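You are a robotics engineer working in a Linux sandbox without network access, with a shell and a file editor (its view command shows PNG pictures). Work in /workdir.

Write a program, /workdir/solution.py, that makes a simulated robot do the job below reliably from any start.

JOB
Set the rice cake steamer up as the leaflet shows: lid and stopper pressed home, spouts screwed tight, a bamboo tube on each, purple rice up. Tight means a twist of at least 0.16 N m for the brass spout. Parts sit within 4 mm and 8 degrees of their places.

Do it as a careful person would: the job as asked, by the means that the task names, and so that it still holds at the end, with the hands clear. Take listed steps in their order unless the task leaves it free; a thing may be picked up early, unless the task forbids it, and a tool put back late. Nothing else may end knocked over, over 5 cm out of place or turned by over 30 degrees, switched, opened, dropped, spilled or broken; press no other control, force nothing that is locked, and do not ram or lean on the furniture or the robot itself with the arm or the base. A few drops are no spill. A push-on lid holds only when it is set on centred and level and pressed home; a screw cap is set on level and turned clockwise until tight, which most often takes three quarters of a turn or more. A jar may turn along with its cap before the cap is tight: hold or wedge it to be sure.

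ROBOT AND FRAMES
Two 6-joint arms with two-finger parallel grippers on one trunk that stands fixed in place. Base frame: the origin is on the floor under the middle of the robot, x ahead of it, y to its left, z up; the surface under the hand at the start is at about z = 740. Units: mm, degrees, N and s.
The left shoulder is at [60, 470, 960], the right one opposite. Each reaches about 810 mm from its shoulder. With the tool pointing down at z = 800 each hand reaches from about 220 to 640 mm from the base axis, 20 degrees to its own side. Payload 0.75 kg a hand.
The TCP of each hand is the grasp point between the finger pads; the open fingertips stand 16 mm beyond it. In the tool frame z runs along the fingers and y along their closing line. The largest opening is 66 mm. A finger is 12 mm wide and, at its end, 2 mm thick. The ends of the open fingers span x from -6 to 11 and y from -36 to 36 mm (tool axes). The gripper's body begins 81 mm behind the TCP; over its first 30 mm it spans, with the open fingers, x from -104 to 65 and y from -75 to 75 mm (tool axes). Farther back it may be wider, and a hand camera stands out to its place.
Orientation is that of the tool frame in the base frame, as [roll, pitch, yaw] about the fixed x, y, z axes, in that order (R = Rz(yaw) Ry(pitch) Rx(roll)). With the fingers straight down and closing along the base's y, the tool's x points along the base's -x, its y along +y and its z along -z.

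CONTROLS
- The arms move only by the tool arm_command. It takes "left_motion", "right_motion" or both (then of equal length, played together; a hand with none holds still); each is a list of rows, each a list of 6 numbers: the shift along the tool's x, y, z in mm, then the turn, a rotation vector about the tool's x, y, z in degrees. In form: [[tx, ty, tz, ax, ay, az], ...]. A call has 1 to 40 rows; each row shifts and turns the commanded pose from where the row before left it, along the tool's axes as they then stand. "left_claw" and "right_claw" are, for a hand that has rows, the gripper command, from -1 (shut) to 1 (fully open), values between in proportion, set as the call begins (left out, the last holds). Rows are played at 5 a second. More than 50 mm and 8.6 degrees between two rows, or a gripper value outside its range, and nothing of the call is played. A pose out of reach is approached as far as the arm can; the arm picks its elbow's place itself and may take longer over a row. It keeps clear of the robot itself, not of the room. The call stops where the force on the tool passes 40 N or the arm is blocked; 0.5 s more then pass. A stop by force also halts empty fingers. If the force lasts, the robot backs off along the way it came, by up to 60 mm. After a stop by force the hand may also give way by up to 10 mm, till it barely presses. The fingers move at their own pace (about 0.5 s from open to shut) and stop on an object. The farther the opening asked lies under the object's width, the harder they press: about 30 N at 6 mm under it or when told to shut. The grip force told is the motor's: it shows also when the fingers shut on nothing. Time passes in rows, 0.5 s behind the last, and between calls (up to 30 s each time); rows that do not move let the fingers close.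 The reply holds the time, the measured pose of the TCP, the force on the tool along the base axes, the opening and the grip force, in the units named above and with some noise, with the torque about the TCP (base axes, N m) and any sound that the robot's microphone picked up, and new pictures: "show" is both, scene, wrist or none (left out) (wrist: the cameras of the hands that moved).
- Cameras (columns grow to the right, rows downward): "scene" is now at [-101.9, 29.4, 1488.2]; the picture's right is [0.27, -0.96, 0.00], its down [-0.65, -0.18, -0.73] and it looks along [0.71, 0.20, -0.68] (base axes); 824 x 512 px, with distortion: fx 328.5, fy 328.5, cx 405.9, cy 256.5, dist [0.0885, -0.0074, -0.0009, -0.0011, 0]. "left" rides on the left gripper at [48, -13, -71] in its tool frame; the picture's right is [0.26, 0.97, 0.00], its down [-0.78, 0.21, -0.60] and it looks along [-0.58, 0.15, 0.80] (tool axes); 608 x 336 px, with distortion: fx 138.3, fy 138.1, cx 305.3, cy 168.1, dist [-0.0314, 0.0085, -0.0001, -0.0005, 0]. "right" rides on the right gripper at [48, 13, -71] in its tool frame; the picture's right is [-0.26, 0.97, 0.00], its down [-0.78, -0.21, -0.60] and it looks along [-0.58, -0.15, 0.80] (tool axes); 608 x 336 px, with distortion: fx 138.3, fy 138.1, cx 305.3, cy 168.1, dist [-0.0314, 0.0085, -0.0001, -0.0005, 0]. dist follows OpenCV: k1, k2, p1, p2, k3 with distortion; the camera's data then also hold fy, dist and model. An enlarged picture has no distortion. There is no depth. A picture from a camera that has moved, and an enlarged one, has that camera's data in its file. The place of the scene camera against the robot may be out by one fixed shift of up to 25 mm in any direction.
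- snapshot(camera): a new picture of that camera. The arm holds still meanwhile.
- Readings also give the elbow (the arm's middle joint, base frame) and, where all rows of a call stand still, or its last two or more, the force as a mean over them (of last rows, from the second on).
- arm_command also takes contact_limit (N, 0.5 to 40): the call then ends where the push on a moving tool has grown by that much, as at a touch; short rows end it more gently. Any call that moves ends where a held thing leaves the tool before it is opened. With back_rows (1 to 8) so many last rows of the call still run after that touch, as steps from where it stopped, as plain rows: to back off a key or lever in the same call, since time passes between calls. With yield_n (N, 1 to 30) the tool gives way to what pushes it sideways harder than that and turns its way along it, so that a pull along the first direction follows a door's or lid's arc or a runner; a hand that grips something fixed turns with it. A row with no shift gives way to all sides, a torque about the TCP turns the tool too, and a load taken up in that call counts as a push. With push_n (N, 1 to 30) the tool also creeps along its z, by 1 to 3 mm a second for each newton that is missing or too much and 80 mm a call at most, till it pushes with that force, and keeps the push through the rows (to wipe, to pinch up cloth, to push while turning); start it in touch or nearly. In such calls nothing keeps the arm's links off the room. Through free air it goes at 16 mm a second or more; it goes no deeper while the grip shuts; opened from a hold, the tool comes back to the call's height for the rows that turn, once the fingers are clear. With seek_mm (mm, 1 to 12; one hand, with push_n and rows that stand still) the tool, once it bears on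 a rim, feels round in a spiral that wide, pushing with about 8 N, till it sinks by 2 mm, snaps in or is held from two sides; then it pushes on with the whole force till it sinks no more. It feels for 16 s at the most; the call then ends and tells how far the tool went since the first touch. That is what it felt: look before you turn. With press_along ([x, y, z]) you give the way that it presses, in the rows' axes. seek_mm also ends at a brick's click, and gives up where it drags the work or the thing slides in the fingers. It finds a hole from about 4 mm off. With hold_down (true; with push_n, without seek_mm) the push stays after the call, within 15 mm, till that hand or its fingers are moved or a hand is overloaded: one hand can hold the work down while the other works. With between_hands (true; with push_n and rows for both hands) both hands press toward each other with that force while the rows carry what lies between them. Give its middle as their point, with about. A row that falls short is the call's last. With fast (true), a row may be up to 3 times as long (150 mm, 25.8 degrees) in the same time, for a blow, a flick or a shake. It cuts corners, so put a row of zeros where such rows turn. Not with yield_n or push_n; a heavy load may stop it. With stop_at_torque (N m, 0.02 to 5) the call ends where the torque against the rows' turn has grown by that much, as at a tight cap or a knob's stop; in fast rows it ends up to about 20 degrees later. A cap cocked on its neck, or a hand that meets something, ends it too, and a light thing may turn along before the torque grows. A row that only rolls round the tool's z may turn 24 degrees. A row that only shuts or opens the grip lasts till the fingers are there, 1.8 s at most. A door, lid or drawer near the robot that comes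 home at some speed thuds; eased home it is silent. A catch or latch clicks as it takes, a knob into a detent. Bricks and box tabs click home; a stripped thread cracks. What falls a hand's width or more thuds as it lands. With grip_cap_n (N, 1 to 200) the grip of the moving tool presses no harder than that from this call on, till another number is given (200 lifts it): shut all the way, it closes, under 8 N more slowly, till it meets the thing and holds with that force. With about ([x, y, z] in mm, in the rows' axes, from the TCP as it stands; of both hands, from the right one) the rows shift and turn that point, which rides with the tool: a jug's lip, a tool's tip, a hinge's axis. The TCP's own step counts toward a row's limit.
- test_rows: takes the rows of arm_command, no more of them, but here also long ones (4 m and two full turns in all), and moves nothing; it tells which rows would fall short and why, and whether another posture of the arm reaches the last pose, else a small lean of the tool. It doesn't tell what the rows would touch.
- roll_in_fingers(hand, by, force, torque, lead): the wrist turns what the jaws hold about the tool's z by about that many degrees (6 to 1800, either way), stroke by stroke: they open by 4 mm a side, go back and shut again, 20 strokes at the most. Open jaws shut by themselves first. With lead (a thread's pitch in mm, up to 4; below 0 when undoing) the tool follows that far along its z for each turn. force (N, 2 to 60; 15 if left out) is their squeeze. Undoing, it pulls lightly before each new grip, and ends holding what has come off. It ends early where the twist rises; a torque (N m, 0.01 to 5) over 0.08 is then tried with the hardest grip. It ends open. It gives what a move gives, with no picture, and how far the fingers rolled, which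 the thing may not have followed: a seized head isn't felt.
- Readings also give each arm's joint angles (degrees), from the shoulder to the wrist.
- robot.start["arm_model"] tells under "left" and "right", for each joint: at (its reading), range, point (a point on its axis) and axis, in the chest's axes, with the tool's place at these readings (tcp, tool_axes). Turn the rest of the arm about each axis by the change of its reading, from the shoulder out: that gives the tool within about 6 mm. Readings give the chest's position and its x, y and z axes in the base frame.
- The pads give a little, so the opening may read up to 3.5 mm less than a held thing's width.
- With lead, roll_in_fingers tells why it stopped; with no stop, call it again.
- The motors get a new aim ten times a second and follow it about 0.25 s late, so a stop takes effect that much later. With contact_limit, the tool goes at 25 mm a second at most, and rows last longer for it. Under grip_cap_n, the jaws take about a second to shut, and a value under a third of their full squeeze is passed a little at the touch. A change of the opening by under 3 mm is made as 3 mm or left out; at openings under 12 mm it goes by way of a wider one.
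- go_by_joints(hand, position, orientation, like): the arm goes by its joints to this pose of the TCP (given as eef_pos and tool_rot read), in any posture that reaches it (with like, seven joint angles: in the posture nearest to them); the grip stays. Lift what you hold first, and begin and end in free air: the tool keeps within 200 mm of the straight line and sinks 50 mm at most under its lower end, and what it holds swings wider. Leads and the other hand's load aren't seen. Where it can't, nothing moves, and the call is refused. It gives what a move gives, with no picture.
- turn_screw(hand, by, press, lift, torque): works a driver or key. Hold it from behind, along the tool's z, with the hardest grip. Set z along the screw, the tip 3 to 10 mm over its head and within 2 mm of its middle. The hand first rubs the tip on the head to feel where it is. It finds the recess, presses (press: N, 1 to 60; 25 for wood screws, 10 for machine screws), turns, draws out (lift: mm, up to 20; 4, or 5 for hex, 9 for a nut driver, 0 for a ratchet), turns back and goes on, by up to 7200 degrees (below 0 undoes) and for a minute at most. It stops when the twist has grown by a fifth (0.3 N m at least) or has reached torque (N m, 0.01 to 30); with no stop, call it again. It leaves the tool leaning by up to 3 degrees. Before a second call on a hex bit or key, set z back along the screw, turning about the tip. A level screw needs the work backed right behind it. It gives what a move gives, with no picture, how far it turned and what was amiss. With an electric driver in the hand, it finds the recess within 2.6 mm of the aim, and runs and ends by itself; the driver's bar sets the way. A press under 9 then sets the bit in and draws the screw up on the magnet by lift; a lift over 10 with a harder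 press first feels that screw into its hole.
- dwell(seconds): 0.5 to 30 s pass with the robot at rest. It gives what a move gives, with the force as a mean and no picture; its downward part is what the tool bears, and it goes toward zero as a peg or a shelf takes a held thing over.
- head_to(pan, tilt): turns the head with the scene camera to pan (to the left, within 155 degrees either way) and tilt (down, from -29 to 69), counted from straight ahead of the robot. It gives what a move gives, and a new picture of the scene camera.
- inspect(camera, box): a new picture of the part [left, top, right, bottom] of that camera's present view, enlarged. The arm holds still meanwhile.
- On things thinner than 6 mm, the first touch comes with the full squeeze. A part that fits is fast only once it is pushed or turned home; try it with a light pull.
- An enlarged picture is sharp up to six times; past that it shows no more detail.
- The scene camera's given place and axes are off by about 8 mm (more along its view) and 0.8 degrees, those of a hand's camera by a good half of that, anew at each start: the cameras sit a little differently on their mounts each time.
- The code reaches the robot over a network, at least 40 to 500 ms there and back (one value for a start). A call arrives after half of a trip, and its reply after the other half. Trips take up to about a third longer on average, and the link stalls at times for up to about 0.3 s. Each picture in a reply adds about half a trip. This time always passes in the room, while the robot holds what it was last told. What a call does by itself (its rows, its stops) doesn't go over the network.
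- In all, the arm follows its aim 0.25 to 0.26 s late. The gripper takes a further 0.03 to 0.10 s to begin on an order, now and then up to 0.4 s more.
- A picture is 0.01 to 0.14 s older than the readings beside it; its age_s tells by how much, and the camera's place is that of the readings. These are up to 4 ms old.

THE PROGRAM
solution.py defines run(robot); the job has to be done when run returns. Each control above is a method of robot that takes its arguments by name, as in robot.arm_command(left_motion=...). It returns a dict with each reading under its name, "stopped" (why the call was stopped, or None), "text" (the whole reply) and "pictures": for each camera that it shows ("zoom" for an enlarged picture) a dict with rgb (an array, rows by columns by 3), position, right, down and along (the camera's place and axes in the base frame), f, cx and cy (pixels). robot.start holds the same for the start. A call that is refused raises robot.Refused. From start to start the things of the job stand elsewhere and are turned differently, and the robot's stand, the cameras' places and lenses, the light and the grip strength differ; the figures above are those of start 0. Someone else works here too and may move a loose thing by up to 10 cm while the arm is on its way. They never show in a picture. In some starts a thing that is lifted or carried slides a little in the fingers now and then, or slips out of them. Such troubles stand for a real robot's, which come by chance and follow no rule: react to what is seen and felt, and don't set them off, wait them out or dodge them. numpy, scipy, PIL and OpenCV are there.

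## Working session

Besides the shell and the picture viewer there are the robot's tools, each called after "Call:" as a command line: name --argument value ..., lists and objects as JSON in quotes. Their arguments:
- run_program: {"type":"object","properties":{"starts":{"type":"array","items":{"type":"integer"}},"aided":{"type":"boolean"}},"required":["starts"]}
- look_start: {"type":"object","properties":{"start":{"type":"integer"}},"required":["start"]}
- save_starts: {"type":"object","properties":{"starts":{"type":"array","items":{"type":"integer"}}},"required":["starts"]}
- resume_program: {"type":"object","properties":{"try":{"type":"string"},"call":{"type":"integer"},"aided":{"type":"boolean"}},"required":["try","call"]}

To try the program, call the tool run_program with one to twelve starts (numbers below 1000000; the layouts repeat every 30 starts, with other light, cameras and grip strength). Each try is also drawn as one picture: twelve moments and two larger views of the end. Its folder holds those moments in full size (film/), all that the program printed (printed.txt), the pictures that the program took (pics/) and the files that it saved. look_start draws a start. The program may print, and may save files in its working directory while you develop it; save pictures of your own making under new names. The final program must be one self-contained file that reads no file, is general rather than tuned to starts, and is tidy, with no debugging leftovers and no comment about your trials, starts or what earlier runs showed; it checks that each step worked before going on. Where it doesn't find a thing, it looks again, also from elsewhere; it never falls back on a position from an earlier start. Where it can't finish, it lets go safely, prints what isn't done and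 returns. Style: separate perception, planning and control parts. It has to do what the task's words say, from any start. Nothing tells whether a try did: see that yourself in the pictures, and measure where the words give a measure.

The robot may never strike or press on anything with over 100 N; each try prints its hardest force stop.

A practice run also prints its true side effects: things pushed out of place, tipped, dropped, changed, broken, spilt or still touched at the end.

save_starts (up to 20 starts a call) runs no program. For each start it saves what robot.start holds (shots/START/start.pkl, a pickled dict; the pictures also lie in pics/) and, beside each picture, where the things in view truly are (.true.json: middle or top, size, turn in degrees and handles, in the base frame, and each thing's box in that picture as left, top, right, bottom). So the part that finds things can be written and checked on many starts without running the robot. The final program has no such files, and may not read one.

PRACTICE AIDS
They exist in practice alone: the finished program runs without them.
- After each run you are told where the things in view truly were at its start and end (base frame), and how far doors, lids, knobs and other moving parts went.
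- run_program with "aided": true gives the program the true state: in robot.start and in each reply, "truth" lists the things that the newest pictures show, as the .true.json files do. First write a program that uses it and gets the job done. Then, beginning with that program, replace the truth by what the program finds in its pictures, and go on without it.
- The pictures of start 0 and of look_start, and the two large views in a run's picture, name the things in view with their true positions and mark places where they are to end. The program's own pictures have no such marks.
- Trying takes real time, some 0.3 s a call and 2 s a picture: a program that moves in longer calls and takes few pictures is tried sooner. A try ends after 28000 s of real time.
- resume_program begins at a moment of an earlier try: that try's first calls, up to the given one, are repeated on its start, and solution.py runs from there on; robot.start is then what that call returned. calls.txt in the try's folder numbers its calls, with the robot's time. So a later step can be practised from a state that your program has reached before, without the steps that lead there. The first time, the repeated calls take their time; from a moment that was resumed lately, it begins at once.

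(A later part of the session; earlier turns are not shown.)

```bash
cd /workdir; cat src/10_geometry.py src/20_models.py
```

```text
"""Sets up the rice cake steamer: lid, three spouts, stopper, three bamboo tubes.

The file has six parts: geometry, the models of the robot and of the things,
perception, planning, control, and the job itself. Units are mm, degrees, N and s;
a pose is a 4 x 4 matrix, and most helpers also take whole arrays of them.
"""
import itertools

import cv2
import numpy as np
from scipy.linalg import block_diag
from scipy.sparse.csgraph import dijkstra
from scipy.spatial import ConvexHull
from scipy.spatial.transform import Rotation


class Setback(Exception):
    """A step did not work; the caller may look again and repeat it."""


# ======================================================================== geometry

UP = np.array([0.0, 0.0, 1.0])


def turn(axis, degrees):
    a = np.radians(np.asarray(degrees, float))
    T = np.zeros(a.shape + (4, 4)) + np.eye(4)
    i, j = (axis + 1) % 3, (axis + 2) % 3
    T[..., i, i] = T[..., j, j] = np.cos(a)
    T[..., j, i], T[..., i, j] = np.sin(a), -np.sin(a)
    return T


def rx(degrees):
    return turn(0, degrees)


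def ry(degrees):
    return turn(1, degrees)


def rz(degrees):
    return turn(2, degrees)


def shift(x=0.0, y=0.0, z=0.0):
    p = np.stack(np.broadcast_arrays(x, y, z), -1)
    T = np.zeros(p.shape[:-1] + (4, 4)) + np.eye(4)
    T[..., :3, 3] = p
    return T


def inv(T):
    return np.linalg.inv(T)


def apply(T, points):
    return np.asarray(points, float) @ np.swapaxes(T[..., :3, :3], -1, -2) + T[..., None, :3, 3]


def norm(v):
    return np.linalg.norm(v, axis=-1)


def unit(v):
    return v / (norm(v)[..., None] + 1e-12)


def wrap(degrees, period=360.0):
    return (degrees + period / 2) % period - period / 2


def bearing(v):
    return np.degrees(np.arctan2(v[..., 1], v[..., 0]))


def lean(T):
    """Angle between a pose's z axis and the vertical."""
    return np.degrees(np.arccos(np.clip(T[..., 2, 2], -1, 1)))


def from_step(step):
    """Pose of a shift followed by a rotation vector."""
    T = shift(*step[:3])
    T[:3, :3] = Rotation.from_rotvec(np.array(step[3:], float), degrees=True).as_matrix()
    return T


def to_step(T):
    return np.r_[T[:3, 3], Rotation.from_matrix(T[:3, :3]).as_rotvec(degrees=True)]


def cross_matrix(v):
    return np.cross(np.eye(3), v)


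def adjoint(T):
    """Rewrites a small step along a pose's own axes as a step of the parent frame."""
    R = T[:3, :3]
    return np.block([[R, np.radians(cross_matrix(T[:3, 3]) @ R)], [np.zeros((3, 3)), R]])


def between(A, B, count):
    """Poses on the straight way from A (left out) to B."""
    step = to_step(inv(A) @ B)
    return np.array([A @ from_step(step * (i + 1) / count) for i in range(count)])


def combinations(*values):
    return [grid.ravel() for grid in np.meshgrid(*values, indexing="ij")]


# ===================================================================== robot model

SIDES = {"left": 1.0, "right": -1.0}
UPPER_ARM, FOREARM, HAND = np.array([60.0, 0.0, 300.0]), 300.0, 199.8
JOINT_AXES = (2, 1, 1, 2, 1, 2)
# Working ranges. The elbow and the wrist stay bent, away from their singular postures.
JOINT_RANGE = np.array([[-120, 120], [-70, 68], [26, 155], [-170, 170], [14, 122], [-173, 173]], float)
FULL_GAP = 66.0


def shoulder(side):
    return np.array([60.0, 470.0 * SIDES[side], 960.0])


def joint_frames(side, q):
    """The frames of the six joints, and last that of the tool."""
    q = np.asarray(q, float)
    links = [shift(*shoulder(side)), shift(), shift(*UPPER_ARM), shift(z=FOREARM), shift(), shift()]
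    frames, T = [], np.eye(4)
    for j, link in enumerate(links):
        T = T @ link @ turn(JOINT_AXES[j], q[..., j])
        frames.append(T)
    return frames + [T @ shift(z=HAND)]


def tool_pose(side, q):
    return joint_frames(side, q)[-1]


def solve_joints(side, T):
    """Joint angles for a tool pose; out of reach, the elbow comes out straight."""
    wrist = T[..., :3, 3] - HAND * T[..., :3, 2] - shoulder(side)
    upper, knee = norm(UPPER_ARM), np.arctan2(UPPER_ARM[0], UPPER_ARM[2])
    bend = np.arccos(np.clip((norm(wrist) ** 2 - upper ** 2 - FOREARM ** 2) / (2 * upper * FOREARM), -1, 1))
    q0 = bearing(wrist)
    q1 = np.degrees(np.arctan2(norm(wrist[..., :2]), wrist[..., 2]) - knee
                    - np.arctan2(FOREARM * np.sin(bend), upper + FOREARM * np.cos(bend)))
    q2 = np.degrees(bend + knee)
    M = ry(-q1 - q2) @ rz(-q0) @ T
    return np.stack([q0, q1, q2, bearing(M[..., :3, 2]), lean(M), bearing(M[..., 2, :3] * [-1, 1, 1])], -1)


def joint_room(q):
    """Degrees left to the nearest end of a joint's working range."""
    return np.minimum(q - JOINT_RANGE[:, 0], JOINT_RANGE[:, 1] - q).min(-1)


def joint_torques(frames, point, force):
    """What each joint has to give (N m) for a force (N) at a point."""
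    return np.array([np.cross(point - T[:3, 3], force) @ T[:3, axis] / 1000
                     for T, axis in zip(frames, JOINT_AXES)])


def gravity_torques(side, q):
    frames = joint_frames(side, q)
    links = [(1, 0.7 * UPPER_ARM, 0.8), (2, [0, 0, 165], 0.75), (5, [-10, 0, 75], 0.8)]
    return sum(joint_torques(frames, apply(frames[j], [centre])[0], -9.81 * mass * UP) * (np.arange(6) <= j)
               for j, centre, mass in links)


def finger_corners(gap, sign):
    """Corners of one finger in the tool frame."""
    sections = [(16, -2.5, 9, 2.5), (-45, -13, 26, 22), (-81, -18, 32, 30)]
    return np.array([[x, sign * (gap / 2 + y), z]
                     for z, x0, x1, thick in sections for x in (x0, x1) for y in (0, thick)])


def finger_edges(gap):
    """The fingers' edges that stand out in the hand's own camera."""
    edges = []
    for sign in (1, -1):
        y = gap / 2
        back, front, outer = [-1.6, y + 0.12, 16], [8.3, y + 0.12, 16], [8.3, y + 2.02, 16]
        edges += [np.array(edge) * [1, sign, 1] for edge in
                  ([back, [-23.4, y + 6.3, -45]], [back, front], [outer, [16.63, y + 19.58, -24.6]])]
    return np.array(edges)


def palm_balls(side):
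    """Balls (x, y, z, radius) in the tool frame that cover the gripper's body and cameras."""
    rail = [[x, y, -95, 18] for x in (-16, 16) for y in (-60, -36, -12, 12, 36, 60)]
    motor = [[0, 0, z, 38] for z in (-130, -165, -200)]
    spare_camera = [[-80, 0, -103, 29], [-78, 0, -125, 27], [-50, 0, -128, 16]]
    camera = [[55, -14 * SIDES[side], -78, 14], [40, -11 * SIDES[side], -92, 9]]
    return np.array(rail + motor + spare_camera + camera, float)


def finger_balls(gap):
    rows = [(14, (-3, 2.5, 8), 2), (7, (-2.5, 3, 9), 3.2), (-2, (-2, 10), 4.6), (-13, (-2, 11), 6.5),
            (-27, (-1, 13), 9), (-45, (-1, 16), 12), (-66, (-2, 18), 15)]
    return np.array([[x, sign * (gap / 2 + r), z, r] for z, xs, r in rows for x in xs for sign in (1, -1)])


def limb_balls(frames):
    """Centres of balls along the upper arm and the forearm, and their radii."""
    upper = apply(frames[1], [[0, 0, z] for z in (0, 75, 150, 225, 290)])
    lower = apply(frames[2], [[0, 0, z] for z in (0, 50, 100, 150, 200, 250)])
    return np.concatenate([upper, lower], -2), np.array([55, 40, 40, 40, 45, 50, 40, 32, 32, 42, 46.0])


# ==================================================================== thing models

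TABLE = 740.0


class Lathe:
    """A solid of revolution: its profile (radius, height) and the circles that show as edges."""

    def __init__(self, profile, rings=(), at=(0, 0)):
        self.at, self.rings = np.array([*at, 0.0]), rings
        profile = np.array(profile, float)
        self.bands = [(*a, *b) for a, b in zip(profile[:-1], profile[1:]) if b[1] > a[1]]

    def outline(self, eye, step):
        """Points on the edges seen from the eye, and the edges' directions there."""
        eye, pieces = eye - self.at, [np.zeros((0, 6))]
        for r, z in self.rings:
            a = np.linspace(0, 2 * np.pi, int(np.clip(2 * np.pi * r / step, 12, 160)), endpoint=False)
            pieces.append(np.c_[r * np.cos(a), r * np.sin(a), z + 0 * a, -np.sin(a), np.cos(a), 0 * a])
        for r0, z0, r1, z1 in self.bands:
            count = int(min(np.hypot(r1 - r0, z1 - z0) / step, 40))
            cosine = (r0 + (r1 - r0) * (eye[2] - z0) / (z1 - z0)) / (norm(eye[:2]) + 1e-9)
            if count == 0 or abs(cosine) > 0.98:
                continue
            for a in bearing(eye) + np.degrees(np.arccos(cosine)) * np.array([1, -1]):
                pieces.append(line_points(*apply(rz(a), [[r0, 0, z0], [r1, 0, z1]]), count))
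        return np.vstack(pieces) + [*self.at, 0, 0, 0]

    def hides(self, points, eye, grow):
        p, d = points - self.at, eye - points
        d[:, 2] += 1e-6 * (np.abs(d[:, 2]) < 1e-7)
        hidden = np.zeros(len(p), bool)
        for r0, z0, r1, z1 in self.bands:
            ta, tb = (z0 - p[:, 2]) / d[:, 2], (z1 - p[:, 2]) / d[:, 2]
            first, last = np.maximum(np.minimum(ta, tb), 0.7 / norm(d)), np.minimum(np.maximum(ta, tb), 1)
            slope = (r1 - r0) / (z1 - z0)
            r, dr = r0 + grow + slope * (p[:, 2] - z0), slope * d[:, 2]
            a = (d[:, :2] ** 2).sum(1) - dr ** 2
            b = (p[:, :2] * d[:, :2]).sum(1) - r * dr
            c = (p[:, :2] ** 2).sum(1) - r ** 2
            nearest = np.clip(-b / np.where(np.abs(a) < 1e-9, 1e-9, a), first, last)
            hidden |= (first < last) & (np.min([t * (a * t + 2 * b) + c for t in (first, last, nearest)], 0) < 0)
        return hidden

    def distance(self, points):
        radius, z = norm(points[..., :2] - self.at[:2]), points[..., 2]
        return np.min([box_distance(radius - max(r0, r1), np.maximum(z0 - z, z - z1))
                       for r0, z0, r1, z1 in self.bands], 0)

    def balls(self):
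        out = []
        for r0, z0, r1, z1 in self.bands:
            r = max(r0, r1)
            size = min(r, max((z1 - z0) / 2, 3), 20)
            around = apply(rz(np.linspace(0, 360, int(2 + 6 * (r - size) / max(size, 7)))[1:]), [[r - size, 0, 0]])
            heights = np.linspace(min(z0 + size, z1), max(z1 - size, z0), 1 + int((z1 - z0) / size / 1.2))
            out += [[*(p[0] + self.at + z * UP), size] for p in around for z in heights]
        return out


class Rod:
    """A round bar between two points; with no radius, a bare edge."""

    def __init__(self, a, b, radius=0.0):
        self.a, self.b, self.radius = np.array(a, float), np.array(b, float), radius

    def outline(self, eye, step):
        count = int(np.clip(norm(self.b - self.a) / step, 3, 30))
        aside = self.radius * unit(np.cross(self.b - self.a, eye - self.a))
        return np.vstack([line_points(self.a + s * aside, self.b + s * aside, count)
                          for s in ((1, -1) if self.radius else (0,))])

    def hides(self, points, eye, grow):
        return np.zeros(len(points), bool)

    def distance(self, points):
        d = self.b - self.a
        along = np.clip((points - self.a) @ d / (d @ d), 0, 1)
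        return norm(points - self.a - along[..., None] * d) - self.radius

    def balls(self):
        return [[*p, self.radius] for p in np.linspace(self.a, self.b, 4)]


class Block:
    """A box along the axes of its thing."""

    def __init__(self, low, high):
        self.low, self.high = np.array(low, float), np.array(high, float)

    def outline(self, eye, step):
        return np.zeros((0, 6))

    def hides(self, points, eye, grow):
        return np.zeros(len(points), bool)

    def distance(self, points):
        return box_distance(*np.moveaxis(np.maximum(self.low - points, points - self.high), -1, 0))


class TrayWall(Block):
    """One wall of a tray; its edge against the table is the top or, seen from outside, the foot."""

    def __init__(self, outward, reach, half_length):
        self.frame, self.reach, self.half_length = rz(outward), reach, half_length
        corners = apply(self.frame, [[reach - 6, -half_length, 0], [reach, half_length, 14]])
        super().__init__(corners.min(0), corners.max(0))

    def outline(self, eye, step):
        z = 2 if eye @ self.frame[:3, 0] > self.reach + 20 else 14
        ends = apply(self.frame, [[self.reach, s * (self.half_length - 20), z] for s in (1, -1)])
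        return line_points(*ends, int(np.clip(self.half_length / step, 6, 40)))


class Board:
    """A board that leans back along x on a stand; the middle of its lower edge is the origin."""

    def __init__(self, width, length, tilt, depth):
        self.frame, self.half_width, self.length, self.depth = ry(tilt), width / 2, length, depth

    def outline(self, eye, step):
        w, h = self.half_width, self.length
        ends = apply(self.frame, [[0, -w, 0], [0, w, 0], [0, w, h], [0, -w, h], [0, -w, 0]])
        return np.vstack([line_points(a, b, 25) for a, b in zip(ends, ends[1:])])

    def hides(self, points, eye, grow):
        return apply(inv(self.frame), points)[:, 0] > 5 + np.maximum(np.abs(points[:, 1]) - self.half_width, 0) * 9

    def distance(self, points):
        local = apply(inv(self.frame), points)
        return box_distance(np.maximum(-local[..., 0], points[..., 0] - self.depth),
                            np.abs(local[..., 1]) - self.half_width, local[..., 2] - self.length)


def line_points(a, b, count):
    t = (np.arange(count)[:, None] + 0.5) / count
    return np.c_[a + t * (b - a), np.tile(unit(b - a), (count, 1))]


def box_distance(*overshoots):
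    over = np.array(overshoots)
    return np.sqrt((np.maximum(over, 0) ** 2).sum(0)) + np.minimum(over.max(0), 0)


class Kind:
    """A kind of thing. Its origin is the middle of its foot when it stands upright.

    paints names its colours, and probes are points that show one of them from any side;
    turns are the headings that look different, lying is the lean of its axis and the
    height of its middle when it lies on its side, and pitch is the step of a search."""

    def __init__(self, name, height, radius, pieces, paints=(), probes=(), turns=(0,), lying=None, pitch=3.0):
        self.name, self.height, self.radius, self.pieces = name, height, radius, pieces
        self.paints, self.probes, self.turns, self.lying, self.pitch = paints, probes, turns, lying, pitch
        self.size = np.hypot(height / 2, radius)

    def resting(self, headings, tilt, level):
        """Poses with the middle at a level over the origin."""
        return shift(z=level) @ rz(headings) @ ry(tilt) @ shift(z=-self.height / 2)

    def rests(self):
        """The ways in which it may rest on a level floor."""
        if self.lying is None:
            return rz(self.turns)
        return np.vstack([rz(self.turns), self.resting([0], 180, self.height / 2),
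                          self.resting(np.arange(0, 360, 15), *self.lying)])

    def distance(self, points):
        return np.min([piece.distance(points) for piece in self.pieces], 0)

    def balls(self):
        return np.array([ball for piece in self.pieces for ball in piece.balls()])


def boiler_handles():
    path = [(76, 25.5, 86), (105, 18.5, 86), (105, -18.5, 86), (76, -25.5, 86)]
    return [Rod(*apply(rz(a), path[i:i + 2]), 4.0) for a in (0, 180) for i in range(3)]


def tray_pieces():
    walls = [TrayWall(90 * i, *sizes) for i, sizes in enumerate([(120, 135), (135, 120)] * 2)]
    return walls + [Block((-120, -135, 0), (120, 135, TRAY_FLOOR))]


def on_axis(*heights):
    return np.outer(heights, UP)


TRAY_FLOOR = 4.0
TRAY_PROBES = np.array(combinations([-105, -50, 50, 105], [-120, -60, 60, 120], [TRAY_FLOOR])).T
LID_TOP, LID_SEAT, STUD_TOP = 12.0, 96.0, 22.4
STUDS = [55.2 * rz(90 + a)[:2, 0] for a in (0, 120, 240)]
PEGS = [(x, 60) for x in (-70, 0, 70)]
NUT_TOP, CORK_PLUG = 12.0, 12.0

BOILER = Kind("boiler", 105, 78, [
    Lathe([(75, 0), (78.3, 3), (78.3, 105.5)], [(78.3, 105.5), (75.8, 105.5), (76.4, 0), (79.2, 30), (79.2, 63.5)]),
    *boiler_handles()], turns=np.arange(0, 180, 30), pitch=6)
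LID = Kind("lid", 40, 81, [
    Lathe([(73, 0), (73, 9.5), (81, 9.5), (81, 12), (13.7, 12), (13.7, 40)],
          [(81, 12), (81, 9.5), (13.7, 12), (13.7, 40), (9, 39.5)]),
    *[Lathe([(6.6, 12), (6.6, 20.5), (5, 22.4)], [(3.8, 22.4), (6.6, 12)], at) for at in STUDS]],
    turns=np.arange(0, 120, 4), pitch=6)
CORK = Kind("stopper", 29, 14, [
    Lathe([(8, 0), (9.2, 12), (13.6, 12), (14, 14), (14, 25), (11, 29)], [(11, 29), (14, 25), (13.6, 12), (8, 0)])],
    ["cork"], on_axis(10, 14, 18, 22, 26), lying=(90, 14))
SPOUT = Kind("spout", 40, 15, [
    Lathe([(15, 0), (15, 12), (10.6, 12), (10.6, 31.5), (7.6, 40)],
          [(15, 0), (15, 12), (10.6, 12), (7.6, 40), (5.6, 40)])],
    ["brass", "gleam"], on_axis(2, 8, 14, 20, 26, 32), lying=(102, 13))
TUBE = Kind("tube", 150, 18.3, [
    Lathe([(16.5, 0), (16.5, 42), (18.3, 43), (18.3, 116.5), (16.5, 117.5), (16.5, 150)],
          [(16.5, 0), (18.3, 42), (16.5, 117.5), (16.5, 150), (12, 150)])],
    ["sleeve", "bamboo", "rice"], on_axis(*range(3, 150, 16)), lying=(90, 18.3), pitch=4)
BLUE_TRAY = Kind("blue tray", 14, 180, tray_pieces(), ["blue"], TRAY_PROBES, np.arange(-180, 0, 5), pitch=8)
GREEN_TRAY = Kind("green tray", 22, 180, tray_pieces() + [Lathe([(10.5, 4), (10.5, 22)], at=at) for at in PEGS],
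                  ["green"], TRAY_PROBES, np.arange(-180, 0, 5), pitch=8)
LEAFLET = Kind("leaflet", 260, 290, [Board(420, 300, 30, 195)], turns=np.arange(-21, 22, 3), pitch=9)
FLAT = (BLUE_TRAY, GREEN_TRAY)

# Colours as the logarithms of red over green and green over blue, and their spreads.
PAINTS = {"cork": (0.62, 0.26, 0.13, 0.11), "sleeve": (0.78, 0.0, 0.2, 0.12), "bamboo": (0.14, 0.52, 0.1, 0.16),
          "rice": (0.39, -0.53, 0.2, 0.2), "brass": (0.18, 1.6, 0.17, 0.45), "gleam": (0.25, 1.0, 0.15, 0.2),
          "blue": (-0.28, -0.4, 0.13, 0.15), "green": (-0.39, 0.3, 0.14, 0.15)}
```

```bash
cd /workdir; cat dev/guard.py dev/tools.py dev/full.py dev/r1.py dev/r2.py dev/sh.sh
```

```text
import signal as _sig
def _late(*a): raise SystemExit('development watchdog: real-time budget used up')
_sig.signal(_sig.SIGALRM,_late); _sig.alarm(600)

# ---------------------------------------------------------------- development only
import pickle, time, traceback
np.set_printoptions(precision=2, suppress=True, linewidth=200)
class Log:
    def __init__(s,robot):
        s.r=robot; s.n=0; s.Refused=robot.Refused; s.start=robot.start; s.truth={}; s.t=0; s.add('start',{},robot.start)
    def add(s,n,kw,r):
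        d={k:v for k,v in r.items() if k!='pictures'}
        d['pictures']={k:{a:b for a,b in v.items() if a!='rgb'} for k,v in (r.get('pictures') or {}).items()}
        if r.get('truth') and r.get('pictures'): s.truth=r['truth']
        s.t=r.get('t',s.t)
        with open('log.pkl','ab') as f: pickle.dump((n,kw,d),f)
        if 'left_eef_pos' in r:
            e=extra(r)
            if e: say('   reply:',e[:300])
    def __getattr__(s,n):
        def f(**kw):
            r=getattr(s.r,n)(**kw); s.n+=1; s.add(n,kw,r); return r
        return f
LOG=[None]
def extra(r):
    ks=('t:','left_','right_','chest','head pan','left joints','right joints','stops so far')
    return ' | '.join(l for l in r['text'].split('\n') if l and not l.startswith(ks))
def say(*a):
    with open('debug.txt','a') as f: f.write(' '.join(map(str,[f'[{LOG[0].n} {LOG[0].t:.0f}s]' if LOG[0] else '',*a]))+'\n')
NAMES={'steamer boiler':(BOILER,52.5),'steamer lid':(LID,20),'cork stopper':(CORK,14.5),'brass spout':(SPOUT,20),'bamboo tube':(TUBE,75),'green tray':(GREEN_TRAY,11),'blue tray':(BLUE_TRAY,7)}
def truth_pose(o):
    k,h=NAMES[o['name']]; return k,shift(*o['centre'])@rz(o['yaw'])@ry(o['tilt'] if o['tilt']>3 else 0)@shift(z=-h)
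def versus(world,things=None):
    out=[]
    for t in things or world.things:
        c=[o for o in LOG[0].truth if o['name'] in NAMES and NAMES[o['name']][0] is t.kind]
        if c:
            o=min(c,key=lambda o:norm(np.array(o['centre'])-t.middle)); out.append(f"{t.kind.name} true {o['centre']} y{o['yaw']:.0f} t{o['tilt']} err {np.round(t.middle-o['centre'],1)} lean {lean(t.pose):.1f} y{bearing(t.pose[:3,0]):.0f}")
    say('   vs',' | '.join(out))
_Match=Match
PICS=[True]
class Match(_Match):
    def __init__(s,view,kinds,poses,spread,blockers):
        super().__init__(view,kinds,poses,spread,blockers)
        say('   match',' '.join(f"{k.name}:{sc:.2f}/{len(o)} d{np.round(s.steps[6*i:6*i+6],1)}" for i,(k,sc,o) in enumerate(zip(kinds,s.scores,s.outlines))))
        if PICS[0]:
            im=(255*(view.rgb/255)**.75).astype(np.uint8)
            for i,o in enumerate(s.outlines):
                if len(o):
                    for T,c in ((poses[i],(255,80,255)),(s.pose(i),(0,255,255) if s.scores[i]>World.GOOD_FIT else (255,0,0))):
                        for u,v in np.round(o.at(T)[0]).astype(int):
                            if 0<=u<im.shape[1] and 0<=v<im.shape[0]: im[v,u]=c
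            cv2.putText(im,' '.join(f'{k.name}:{x:.2f}' for k,x in zip(kinds,s.scores)),(2,im.shape[0]-4),0,.45,(255,255,0))
            cv2.imwrite(f'm{LOG[0].n:04d}.png',im[...,::-1])
def state(arm,label='',T=None):
    h=arm.hand; e='' if T is None else f'err {np.round(h.pose[:3,3]-T[:3,3],1)} {np.round(to_step(h.pose@inv(T))[3:],1)}'
    say(label,arm.side[0],np.round(h.pose[:3,3],1),e,'F',arm.reading('force'),'T',arm.reading('ft_torque'),'gap',h.gap,arm.reading('grip_force'))
_follow=Arm.follow
def follow(s,path,*a,**k):
    try: _follow(s,path,*a,**k)
    finally: state(s,' follow',s.hand.pose_at(path[-1]))
Arm.follow=follow
_press=Arm.press
def press(s,T,force,*a,**k):
    r=_press(s,T,force,*a,**k); state(s,f' press {np.round(force,1)}',T); return r
Arm.press=press
class _P(pickle.Pickler):
    def persistent_id(s,o):
        if isinstance(o,Log): return 'robot'
        if isinstance(o,type) and globals().get(o.__name__) is o: return 'g:'+o.__name__
        if isinstance(o,Kind):
            for n,v in globals().items():
                if v is o: return 'g:'+n
    def reducer_override(s,o):
        c=type(o)
        if globals().get(c.__name__) is c and c.__module__==Log.__module__ and not isinstance(o,BaseException): return (object.__new__,(c,),o.__dict__)
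        return NotImplemented
class _U(pickle.Unpickler):
    def persistent_load(s,i): return LOG[0] if i=='robot' else globals()[i[2:]]
def checkpoint(name,obj):
    with open(f'ck_{name}_{LOG[0].n}.pkl','wb') as f: _P(f).dump(obj)
    say('CHECKPOINT',name)
def restore(robot,path):
    LOG[0]=Log(robot); LOG[0].n=int(path.rsplit('_',1)[1][:-4])
    with open('/workdir/runs/'+path,'rb') as f: return _U(f).load()
def brief(w):
    return ' '.join(f"{t.kind.name[:3]}{np.round(t.middle).astype(int).tolist()}l{lean(t.pose):.0f}{'F' if t.fitted else ''}".replace(' ','') for t in w.things)
def wrapm(cls,name,after=None,before=None):
    f=getattr(cls,name)
    def g(s,*a,**k):
        if before: before(s,*a,**k)
        r=f(s,*a,**k)
        if after: after(s,r,*a,**k)
        return r
    setattr(cls,name,g)
_print=print
def print(*a): _print(f'[{LOG[0].n}]',*a); say('PRINT',*a)
def off(s,place,thing=None): return np.round(place.offset(thing or s.hand.held),1)
wrapm(Job,'advance',before=lambda s: (say('STEP real %.0f'%(time.time()-T0),brief(s.world)),checkpoint('job',s)))
wrapm(Job,'take_stock',after=lambda s,r: say('STOCK',brief(s.world)))
wrapm(Worker,'take',before=lambda s,p: say('TAKE',s.side,p.thing.kind.name,p.thing.middle,f"cost {p.cost:.1f} pitch {180-lean(p.grip.tool):.0f} roll {int(p.grip.tool[2,0]>0)} h {p.grip.height} aux {p.place is not None and p.place.base is None}"),after=lambda s,r,p: say('TOOK gap',s.hand.gap))
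wrapm(Worker,'check_hold',after=lambda s,r: (say('HOLD',np.round(apply(s.in_hand(),on_axis(s.grip.height))[0],1),'axis',np.round(s.in_hand()[:3,2],2)),versus(s.world,[s.hand.held])))
wrapm(Worker,'bring',after=lambda s,r,p: say('BROUGHT',off(s,r),'lean %.1f'%lean(s.hand.held.pose),'q',np.round(s.hand.joints)))
wrapm(Worker,'lower',after=lambda s,r,p,h: say('LOWERED to',h,off(s,p),'F',s.arm.reading('force')))
wrapm(Worker,'insert',after=lambda s,r,p,*a: say('INSERTED',off(s,p)))
wrapm(Arm,'stir',after=lambda s,r,*a: state(s,'STIR'))
wrapm(Arm,'swivel',after=lambda s,r,p,rolls,*a,**k: k and state(s,f'ROLL {s.hand.posture.q[5]:.1f} {k} {bool(r)}'))
wrapm(Worker,'squeeze',before=lambda s,t: say('SQUEEZE',t.kind.name,np.round(apply(inv(s.hand.pose)@t.pose,on_axis(s.grip.height))[0],1)))
wrapm(World,'seat',before=lambda s,t,p: (say('SEAT',t.kind.name,np.round(p.offset(t),1),'lean %.1f'%lean(t.pose)),versus(s,[t,p.base])))
wrapm(Worker,'sight',after=lambda s,r,t,*a: versus(s.world,[t]))
T0=time.time(); _sig.alarm(3600)
_run=run
def run(robot):
    LOG[0]=robot=Log(robot)
    try:
        if RESUME: job=restore(robot.r,RESUME); job.run()
        else: _run(robot)
    except Exception: say(traceback.format_exc()); raise
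    say('END real %.0f'%(time.time()-T0))
Job.MOST_SETBACKS=5
RESUME=None
exec(open('/workdir/dev/off.py').read())
class Dummy:
    class Refused(Exception): pass
    start={'text':'','pictures':{}}
def ck(path):
    class U(pickle.Unpickler):
        def persistent_load(s,i): return Dummy if i=='robot' else globals()[i[2:]]
    with open('/workdir/runs/'+path,'rb') as f: return U(f).load()
def explain(p,hand,path,gap,load=None):
    for q in path:
        c,r=hand.balls(q); pal=p.distance(hand,c[None],r)[0]
        print(np.round(q),np.round(hand.pose_at(q)[:3,3]),'clear %.1f'%p.clearance(hand,q[None],gap,load)[0],'palm+limb %.1f'%pal)
exec(open('/workdir/dev/r1.py').read())
for c in ('023_start37/ck_job_522.pkl','023_start45/ck_job_575.pkl'):
    job=ck(c); w,p=job.world,job.planner; R=w.hands['right']; W=job.workers['right']; lid=w.one(LID)
    studs = sorted(STUDS, key=lambda stud: -norm(apply(lid.pose, [[*stud, 0]])[0] - shoulder("right")))
    nozzles=[Place(lid, shift(*stud, LID_TOP+NUT_TOP) @ rz(ALL_ROUND), 28) for stud in studs]
    noz=[n for n in nozzles if job.seated(TUBE,n,3.5) is None][0]
    costs=W.placing_costs(noz); print(costs)
    pl=noz.only(costs.argmin()); goal=R.joints_for(W.over(pl,pl.entry+OVER)); load=(TUBE,W.in_hand())
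    print(R.joints,goal)
    path=subdivide(np.array([R.joints,goal])); print(np.round(lean(R.pose_at(path)@load[1])))
    print(np.round(p.clearance(R,path,R.gap,load)))
#!/bin/bash
# sh.sh run from to [width] : log lines between two call numbers
awk -v a=$2 -v b=$3 '{n=substr($1,2)+0} n>=a && n<=b' /workdir/runs/$1/debug.txt | grep -v CHECKPOINT | cut -c1-${4:-200}
```

```bash
cd /workdir; cat src/30_belief.py; cat dev/off.py; cat dev/p2.py
```

```text
# ====================================================================== perception
# Every pose (things, cameras, the arms' true postures) is a frame in one tree, and
# one Kalman filter holds the errors of them all. Each picture in which known edges
# are found therefore corrects the things and the robot's calibration alike.

class Belief:
    def __init__(self):
        self.cov, self.owners = np.zeros((0, 0)), []

    def add(self, owner, sigma):
        first = len(self.cov)
        self.cov = np.pad(self.cov, (0, len(sigma)))
        index = slice(first, len(self.cov))
        self.cov[index, index] = np.diag(np.square(sigma))
        self.owners.append(owner)
        return index

    def fade(self, index, keep, cov):
        """Keeps a share of what is known about some errors and adds new doubt."""
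        self.cov[index, :] *= keep
        self.cov[:, index] *= keep
        self.cov[index, index] += cov

    def update(self, G, noise, information, pull):
        """Takes in a measurement of G @ errors + noise, given in information form."""
        spread = G @ self.cov @ G.T + noise
        gain = self.cov @ G.T @ inv(np.eye(len(G)) + information @ spread)
        self.cov -= gain @ information @ G @ self.cov
        self.cov = (self.cov + self.cov.T) / 2
        step = gain @ pull
        for owner in self.owners:
            owner.correct(step[owner.index])


class Frame:
    """A pose relative to a parent frame, with doubt along and about its own axes."""

    def __init__(self, belief, T, sigma, parent=None):
        self.belief, self.T, self.parent = belief, T, parent
        self.index = belief.add(self, sigma)

    @property
    def pose(self):
        return self.T if self.parent is None else self.parent.pose @ self.T

    def correct(self, step):
        self.T = self.T @ from_step(step)

    def jacobian(self):
        """How each error of the belief moves this frame."""
        J = np.zeros((6, len(self.belief.cov))) if self.parent is None else self.parent.jacobian()
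        J[:, self.index] += adjoint(self.pose)
        return J


class Posture:
    """Where the joints truly put the hand: the readings, plus offsets and sag under gravity."""

    def __init__(self, belief, side):
        self.belief, self.side, self.q = belief, side, np.zeros(6)
        self.errors = np.zeros(15)      # place of the shoulder, joint offsets, sag per N m
        self.index = belief.add(self, [4, 4, 4, 1.5, 1.5, 1.5, 3, 3, 4, 0, 0.1, 0.2, 0.8, 0.8, 0.8])

    def deviation(self, q):
        return self.errors[3:9] + self.errors[9:] * gravity_torques(self.side, q)

    @property
    def base(self):
        return shift(*self.errors[:3])

    @property
    def pose(self):
        return self.base @ tool_pose(self.side, self.q + self.deviation(self.q))

    def correct(self, step):
        self.errors = self.errors + step

    def jacobian(self):
        frames = joint_frames(self.side, self.q + self.deviation(self.q))
        joints = np.array([adjoint(self.base @ T)[:, 3 + axis] for T, axis in zip(frames, JOINT_AXES)]).T
        J = np.zeros((6, len(self.belief.cov)))
        J[:, self.index] = np.c_[np.eye(6, 3), joints, joints * gravity_torques(self.side, self.q)]
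        return J


class Hand:
    """What is known of one arm and its gripper."""
    SLACK = np.array([0.6, 0.6, 0.6, 0.15, 0.15, 0.2])      # what no calibration explains

    def __init__(self, belief, side, start):
        self.belief, self.side, self.gap, self.held = belief, side, FULL_GAP, None
        self.posture = Posture(belief, side)
        self.tool = Frame(belief, np.eye(4), self.SLACK, self.posture)
        mount = inv(read_pose(start, side)) @ camera_pose(start["pictures"][side])
        mount[:3, 3] = [48, -12.7 * SIDES[side], -70.8]
        self.camera = Frame(belief, mount, [3.5, 3.5, 4.5, 0.4, 0.4, 0.4], self.tool)
        self.fingers = Thing(belief, None, np.eye(4), np.zeros(6), self.tool)
        self.note(read_pose(start, side), FULL_GAP)

    @property
    def pose(self):
        return self.tool.pose

    @property
    def joints(self):
        """The true joint angles."""
        return self.posture.q + self.posture.deviation(self.posture.q)

    def note(self, reading, gap):
        q = solve_joints(self.side, reading)
        keep = np.exp(-norm(q - self.posture.q) / 30)
        self.belief.fade(self.tool.index, keep, np.diag((1 - keep ** 2) * self.SLACK ** 2))
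        self.tool.T = from_step(keep * to_step(self.tool.T))
        self.posture.q, self.gap = q, gap
        self.fingers.kind = Kind("fingers", 0, 30, [Rod(*edge) for edge in finger_edges(gap)])

    def joints_for(self, T):
        """True joint angles that bring the tool to a pose."""
        return solve_joints(self.side, inv(self.posture.base) @ T @ inv(self.tool.T))

    def pose_at(self, joints):
        return self.posture.base @ tool_pose(self.side, joints) @ self.tool.T

    def balls(self, joints, gap=None, limbs=True):
        """Centres and radii of balls that cover the arm, with the fingers if a gap is given."""
        local = palm_balls(self.side) if gap is None else np.vstack([palm_balls(self.side), finger_balls(gap)])
        frames = [self.posture.base @ T for T in joint_frames(self.side, joints)]
        centres, radii = apply(frames[-1] @ self.tool.T, local[:, :3]), local[:, 3]
        if not limbs:
            return centres, radii
        limb_centres, limb_radii = limb_balls(frames)
        return np.concatenate([centres, limb_centres], -2), np.r_[radii, limb_radii]

    def hides(self, points, eye, grow=1.0):
        centres, radii = self.balls(self.joints)
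        d, c = (eye - points)[:, None], centres - points[:, None]
        along = np.clip((c * d).sum(-1) / (d * d).sum(-1), 0, 1)
        hidden = ((norm(c - along[..., None] * d) < radii + grow) & (norm(centres - eye) > radii + 20)).any(1)
        local, eye = apply(inv(self.pose), points), apply(inv(self.pose), [eye])[0]
        for sign in (1, -1):
            faces = ConvexHull(finger_corners(self.gap, sign)).equations
            outside, rate = local @ faces[:, :3].T + faces[:, 3] - grow, (eye - local) @ faces[:, :3].T
            t = -outside / np.where(np.abs(rate) < 1e-9, 1e-9, rate)
            hidden |= np.where(rate < 0, t, 0).max(1) < np.where(rate < 0, 1, t).min(1)
        return hidden


class Thing(Frame):
    def __init__(self, belief, kind, T, sigma, parent=None):
        super().__init__(belief, T, sigma, parent)
        self.kind, self.fitted, self.lost = kind, False, False

    @property
    def chain(self):
        """The thing and those that it rides on."""
        return [self] + (self.parent.chain if isinstance(self.parent, Thing) else [])

    @property
    def middle(self):
        return apply(self.pose, [[0, 0, self.kind.height / 2]])[0]

    @property
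    def upright(self):
        return lean(self.pose) < 20

    def doubt(self, sigma, axes, keep=1.0):
        """Adds doubt along and about other axes, turning about the origin of those."""
        A = adjoint(inv(self.pose) @ axes)
        self.belief.fade(self.index, keep, A @ np.diag(np.square(sigma)) @ A.T)

    def put(self, T, sigma, axes=None):
        """Forgets the old pose. The new one is doubted along the base axes unless others are given."""
        self.parent, self.T = None, T
        self.doubt(sigma, shift(*self.middle) if axes is None else axes, keep=0.0)

    def attach(self, parent):
        """From now on the thing rides with another frame, or with none."""
        pose, before = self.pose, self.jacobian()
        self.parent, self.T = parent, pose if parent is None else inv(parent.pose) @ pose
        change = np.eye(len(self.belief.cov))
        change[self.index] += adjoint(inv(pose)) @ (before - self.jacobian())
        self.belief.cov = change @ self.belief.cov @ change.T

    def hides(self, points, eye, grow=1.0):
        local = apply(inv(self.pose), np.vstack([points, eye]))
        return np.any([piece.hides(local[:-1], local[-1], grow) for piece in self.kind.pieces], 0)

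    def distance(self, points):
        return self.kind.distance(apply(inv(self.pose), points))


def read_pose(reply, side):
    roll, pitch, yaw = reply[side + "_tool_rot"]
    return shift(*reply[side + "_eef_pos"]) @ rz(yaw) @ ry(pitch) @ rx(roll)


def camera_pose(picture):
    T = shift(*picture["position"])
    U, _, V = np.linalg.svd(np.array([picture[axis] for axis in ("right", "down", "along")], float).T)
    T[:3, :3] = U @ V
    return T

import glob,json,pickle,sys,os
for f in sorted(glob.glob('/workdir/src/*.py')): exec(open(f).read())
exec(open('/workdir/dev/tools.py').read())
sys.path.insert(0,'/workdir/dev')
from PIL import Image
Match=_Match
def say(*a): pass
def loadpic(f):
    d=json.load(open(f[:-4]+'.json')); d={k:(np.array(v) if isinstance(v,list) else v) for k,v in d.items()}
    d['rgb']=np.array(Image.open(f).convert('RGB')); d['file']=f; return d
def loadlog(run):
    run=run if '/' in run else '/workdir/runs/'+run; L=[]
    with open(run+'/log.pkl','rb') as f:
        for _ in range(100000):
            try: L.append(pickle.load(f))
            except EOFError: break
    files=sorted(glob.glob(run+'/pics/*.png')); k=0; last=None
    for n,kw,d in L:
        if 'left_eef_pos' in d: last=d
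        d['state']=last; names=list(d['pictures']); grp=files[k:k+len(names)]; k+=len(names)
        for nm in names:
            c=[f for f in grp if f.endswith(nm+'.png')]
            if c: d['pictures'][nm]['file']=c[0]
    return L
class Fixed:
    def __init__(s,T): s.pose=T
def plainview(f):
    p=loadpic(f); return View(p,Fixed(camera_pose(p)))
def overlay(view,items,z=1):
    im=cv2.resize((255*(view.rgb/255)**.75).astype(np.uint8),None,fx=z,fy=z,interpolation=cv2.INTER_CUBIC)
    for k,T in items:
        o=Outline(view,k,T)
        if len(o):
            for u,v in ((o.at(T)[0]+.5)*z).astype(int): im[v,u]=(0,255,255)
    return im
def sheet(ims,cols,f='/workdir/viz/m.png'):
    h=max(i.shape[0] for i in ims); w=max(i.shape[1] for i in ims); rows=-(-len(ims)//cols); o=np.zeros((rows*h,cols*w,3),np.uint8)
    for k,i in enumerate(ims): o[k//cols*h:k//cols*h+i.shape[0],k%cols*w:k%cols*w+i.shape[1]]=i
    Image.fromarray(o).save(f)
def response(view,kind,T):
    o=Outline(view,kind,T); px,n,_=o.at(T); off,w=view.edges(px,n,3); return (w*np.exp(-.5*(off/1.2)**2)).max(1).mean()
exec(open('/workdir/dev/p1.py').read().split("if __name__")[0])
def scramble(w,rng):
    tr=w.one(GREEN_TRAY); move=w.all(TUBE)+w.all(SPOUT)
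    keep=[min(w.all(TUBE),key=lambda t:norm(t.middle[:2]-apply(tr.pose,[[-70,60,0]])[0,:2])),min(w.all(SPOUT),key=lambda t:lean(t.pose))]
    for t in move:
        if t not in keep: t.lost=True
    for t in move:
        if t in keep: continue
        for _ in range(500):
            xy=apply(tr.pose,[[rng.uniform(-50,130),rng.uniform(-175,175),0]])[0,:2]; f=w.floor(xy[None])[0]
            T=shift(*f)@(rz(0) if t.kind is TUBE else SPOUT.resting(rng.uniform(0,360),102,13)); b=t.kind.balls(); c=apply(T,b[:,:3])
            ok=all((o.distance(c)-b[:,3]).min()>8 for o in w.things if o.kind not in FLAT)
            ok&=min((pc.distance(apply(inv(tr.pose),c))-b[:,3]).min() for pc in tr.kind.pieces if type(pc) is not Block)>0
            if ok and norm(xy-shoulder('right')[:2])<660: t.T=T; t.lost=False; break
for arg in sys.argv[1:]:
    st,_,seed=arg.partition(':'); w,p=mk(st); L,R=w.hands.values(); lid,bo=w.one(LID),w.one(BOILER); t0=time.process_time(); out=[]
    if seed: scramble(w,np.random.default_rng(int(seed)+int(st)*1000))
    studs=np.c_[STUDS,[12]*3]
    opts=[(p.boiler_move(apply(bo.pose@rz(a),studs)),a) for a in (0,60)]; (move,c),a=min(opts,key=lambda o:o[0][1])
    lid.T=bo.pose@shift(z=LID_SEAT)@rz(a); lid.attach(bo); bo.T=shift(*move)@bo.T
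    stage=(rz([30,150,270])@shift(52,0,LID_TOP)); stage=stage[norm((lid.pose@stage)[:,:2,3]-shoulder('left')[:2])<UPRIGHT_REACH+5]
    order=list(np.argsort(norm(apply(lid.pose,studs)-shoulder('right'))))
    try:
      for kind in (SPOUT,TUBE):
        todo=w.all(kind); left=list(order)
        for _ in range(12):
            if not todo: break
            k=left[-1]
            place=Place(lid,(stage[:,None]@rz(ALL_ROUND)).reshape(-1,4,4)) if kind is SPOUT else Place(lid,shift(*studs[k]+12*UP)@rz(ALL_ROUND),28)
            pl=p.next_move(R,todo,place); t=pl.thing
            if not pl: raise Setback("no way")
            if pl.place is place:
                out.append(t.kind.name[:2]+' '+desc(pl)); todo.remove(t); left.pop(); t.T=lid.pose@shift(*studs[k]+12*UP*(kind is TUBE)); t.attach(lid); t.fitted=True
            else:
                was=t.middle; t.T=pl.place.targets[0]; out.append(f"MOVE({t.kind.name[:2]} {desc(pl)} {was[0]:.0f},{was[1]:.0f}>{t.middle[0]:.0f},{t.middle[1]:.0f})")
    except Setback as e: out.append(f'FAIL {e} '+' '.join(f'{t.middle.round()} {bearing(t.pose[:3,2]):.0f}' for t in todo))
    if seed: out=[o if o[0]=='F' else 'M'+o[5] for o in out if o[0] in 'MF']
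    print(arg,' '.join(out),'%.0fs'%(time.process_time()-t0),flush=True)
```

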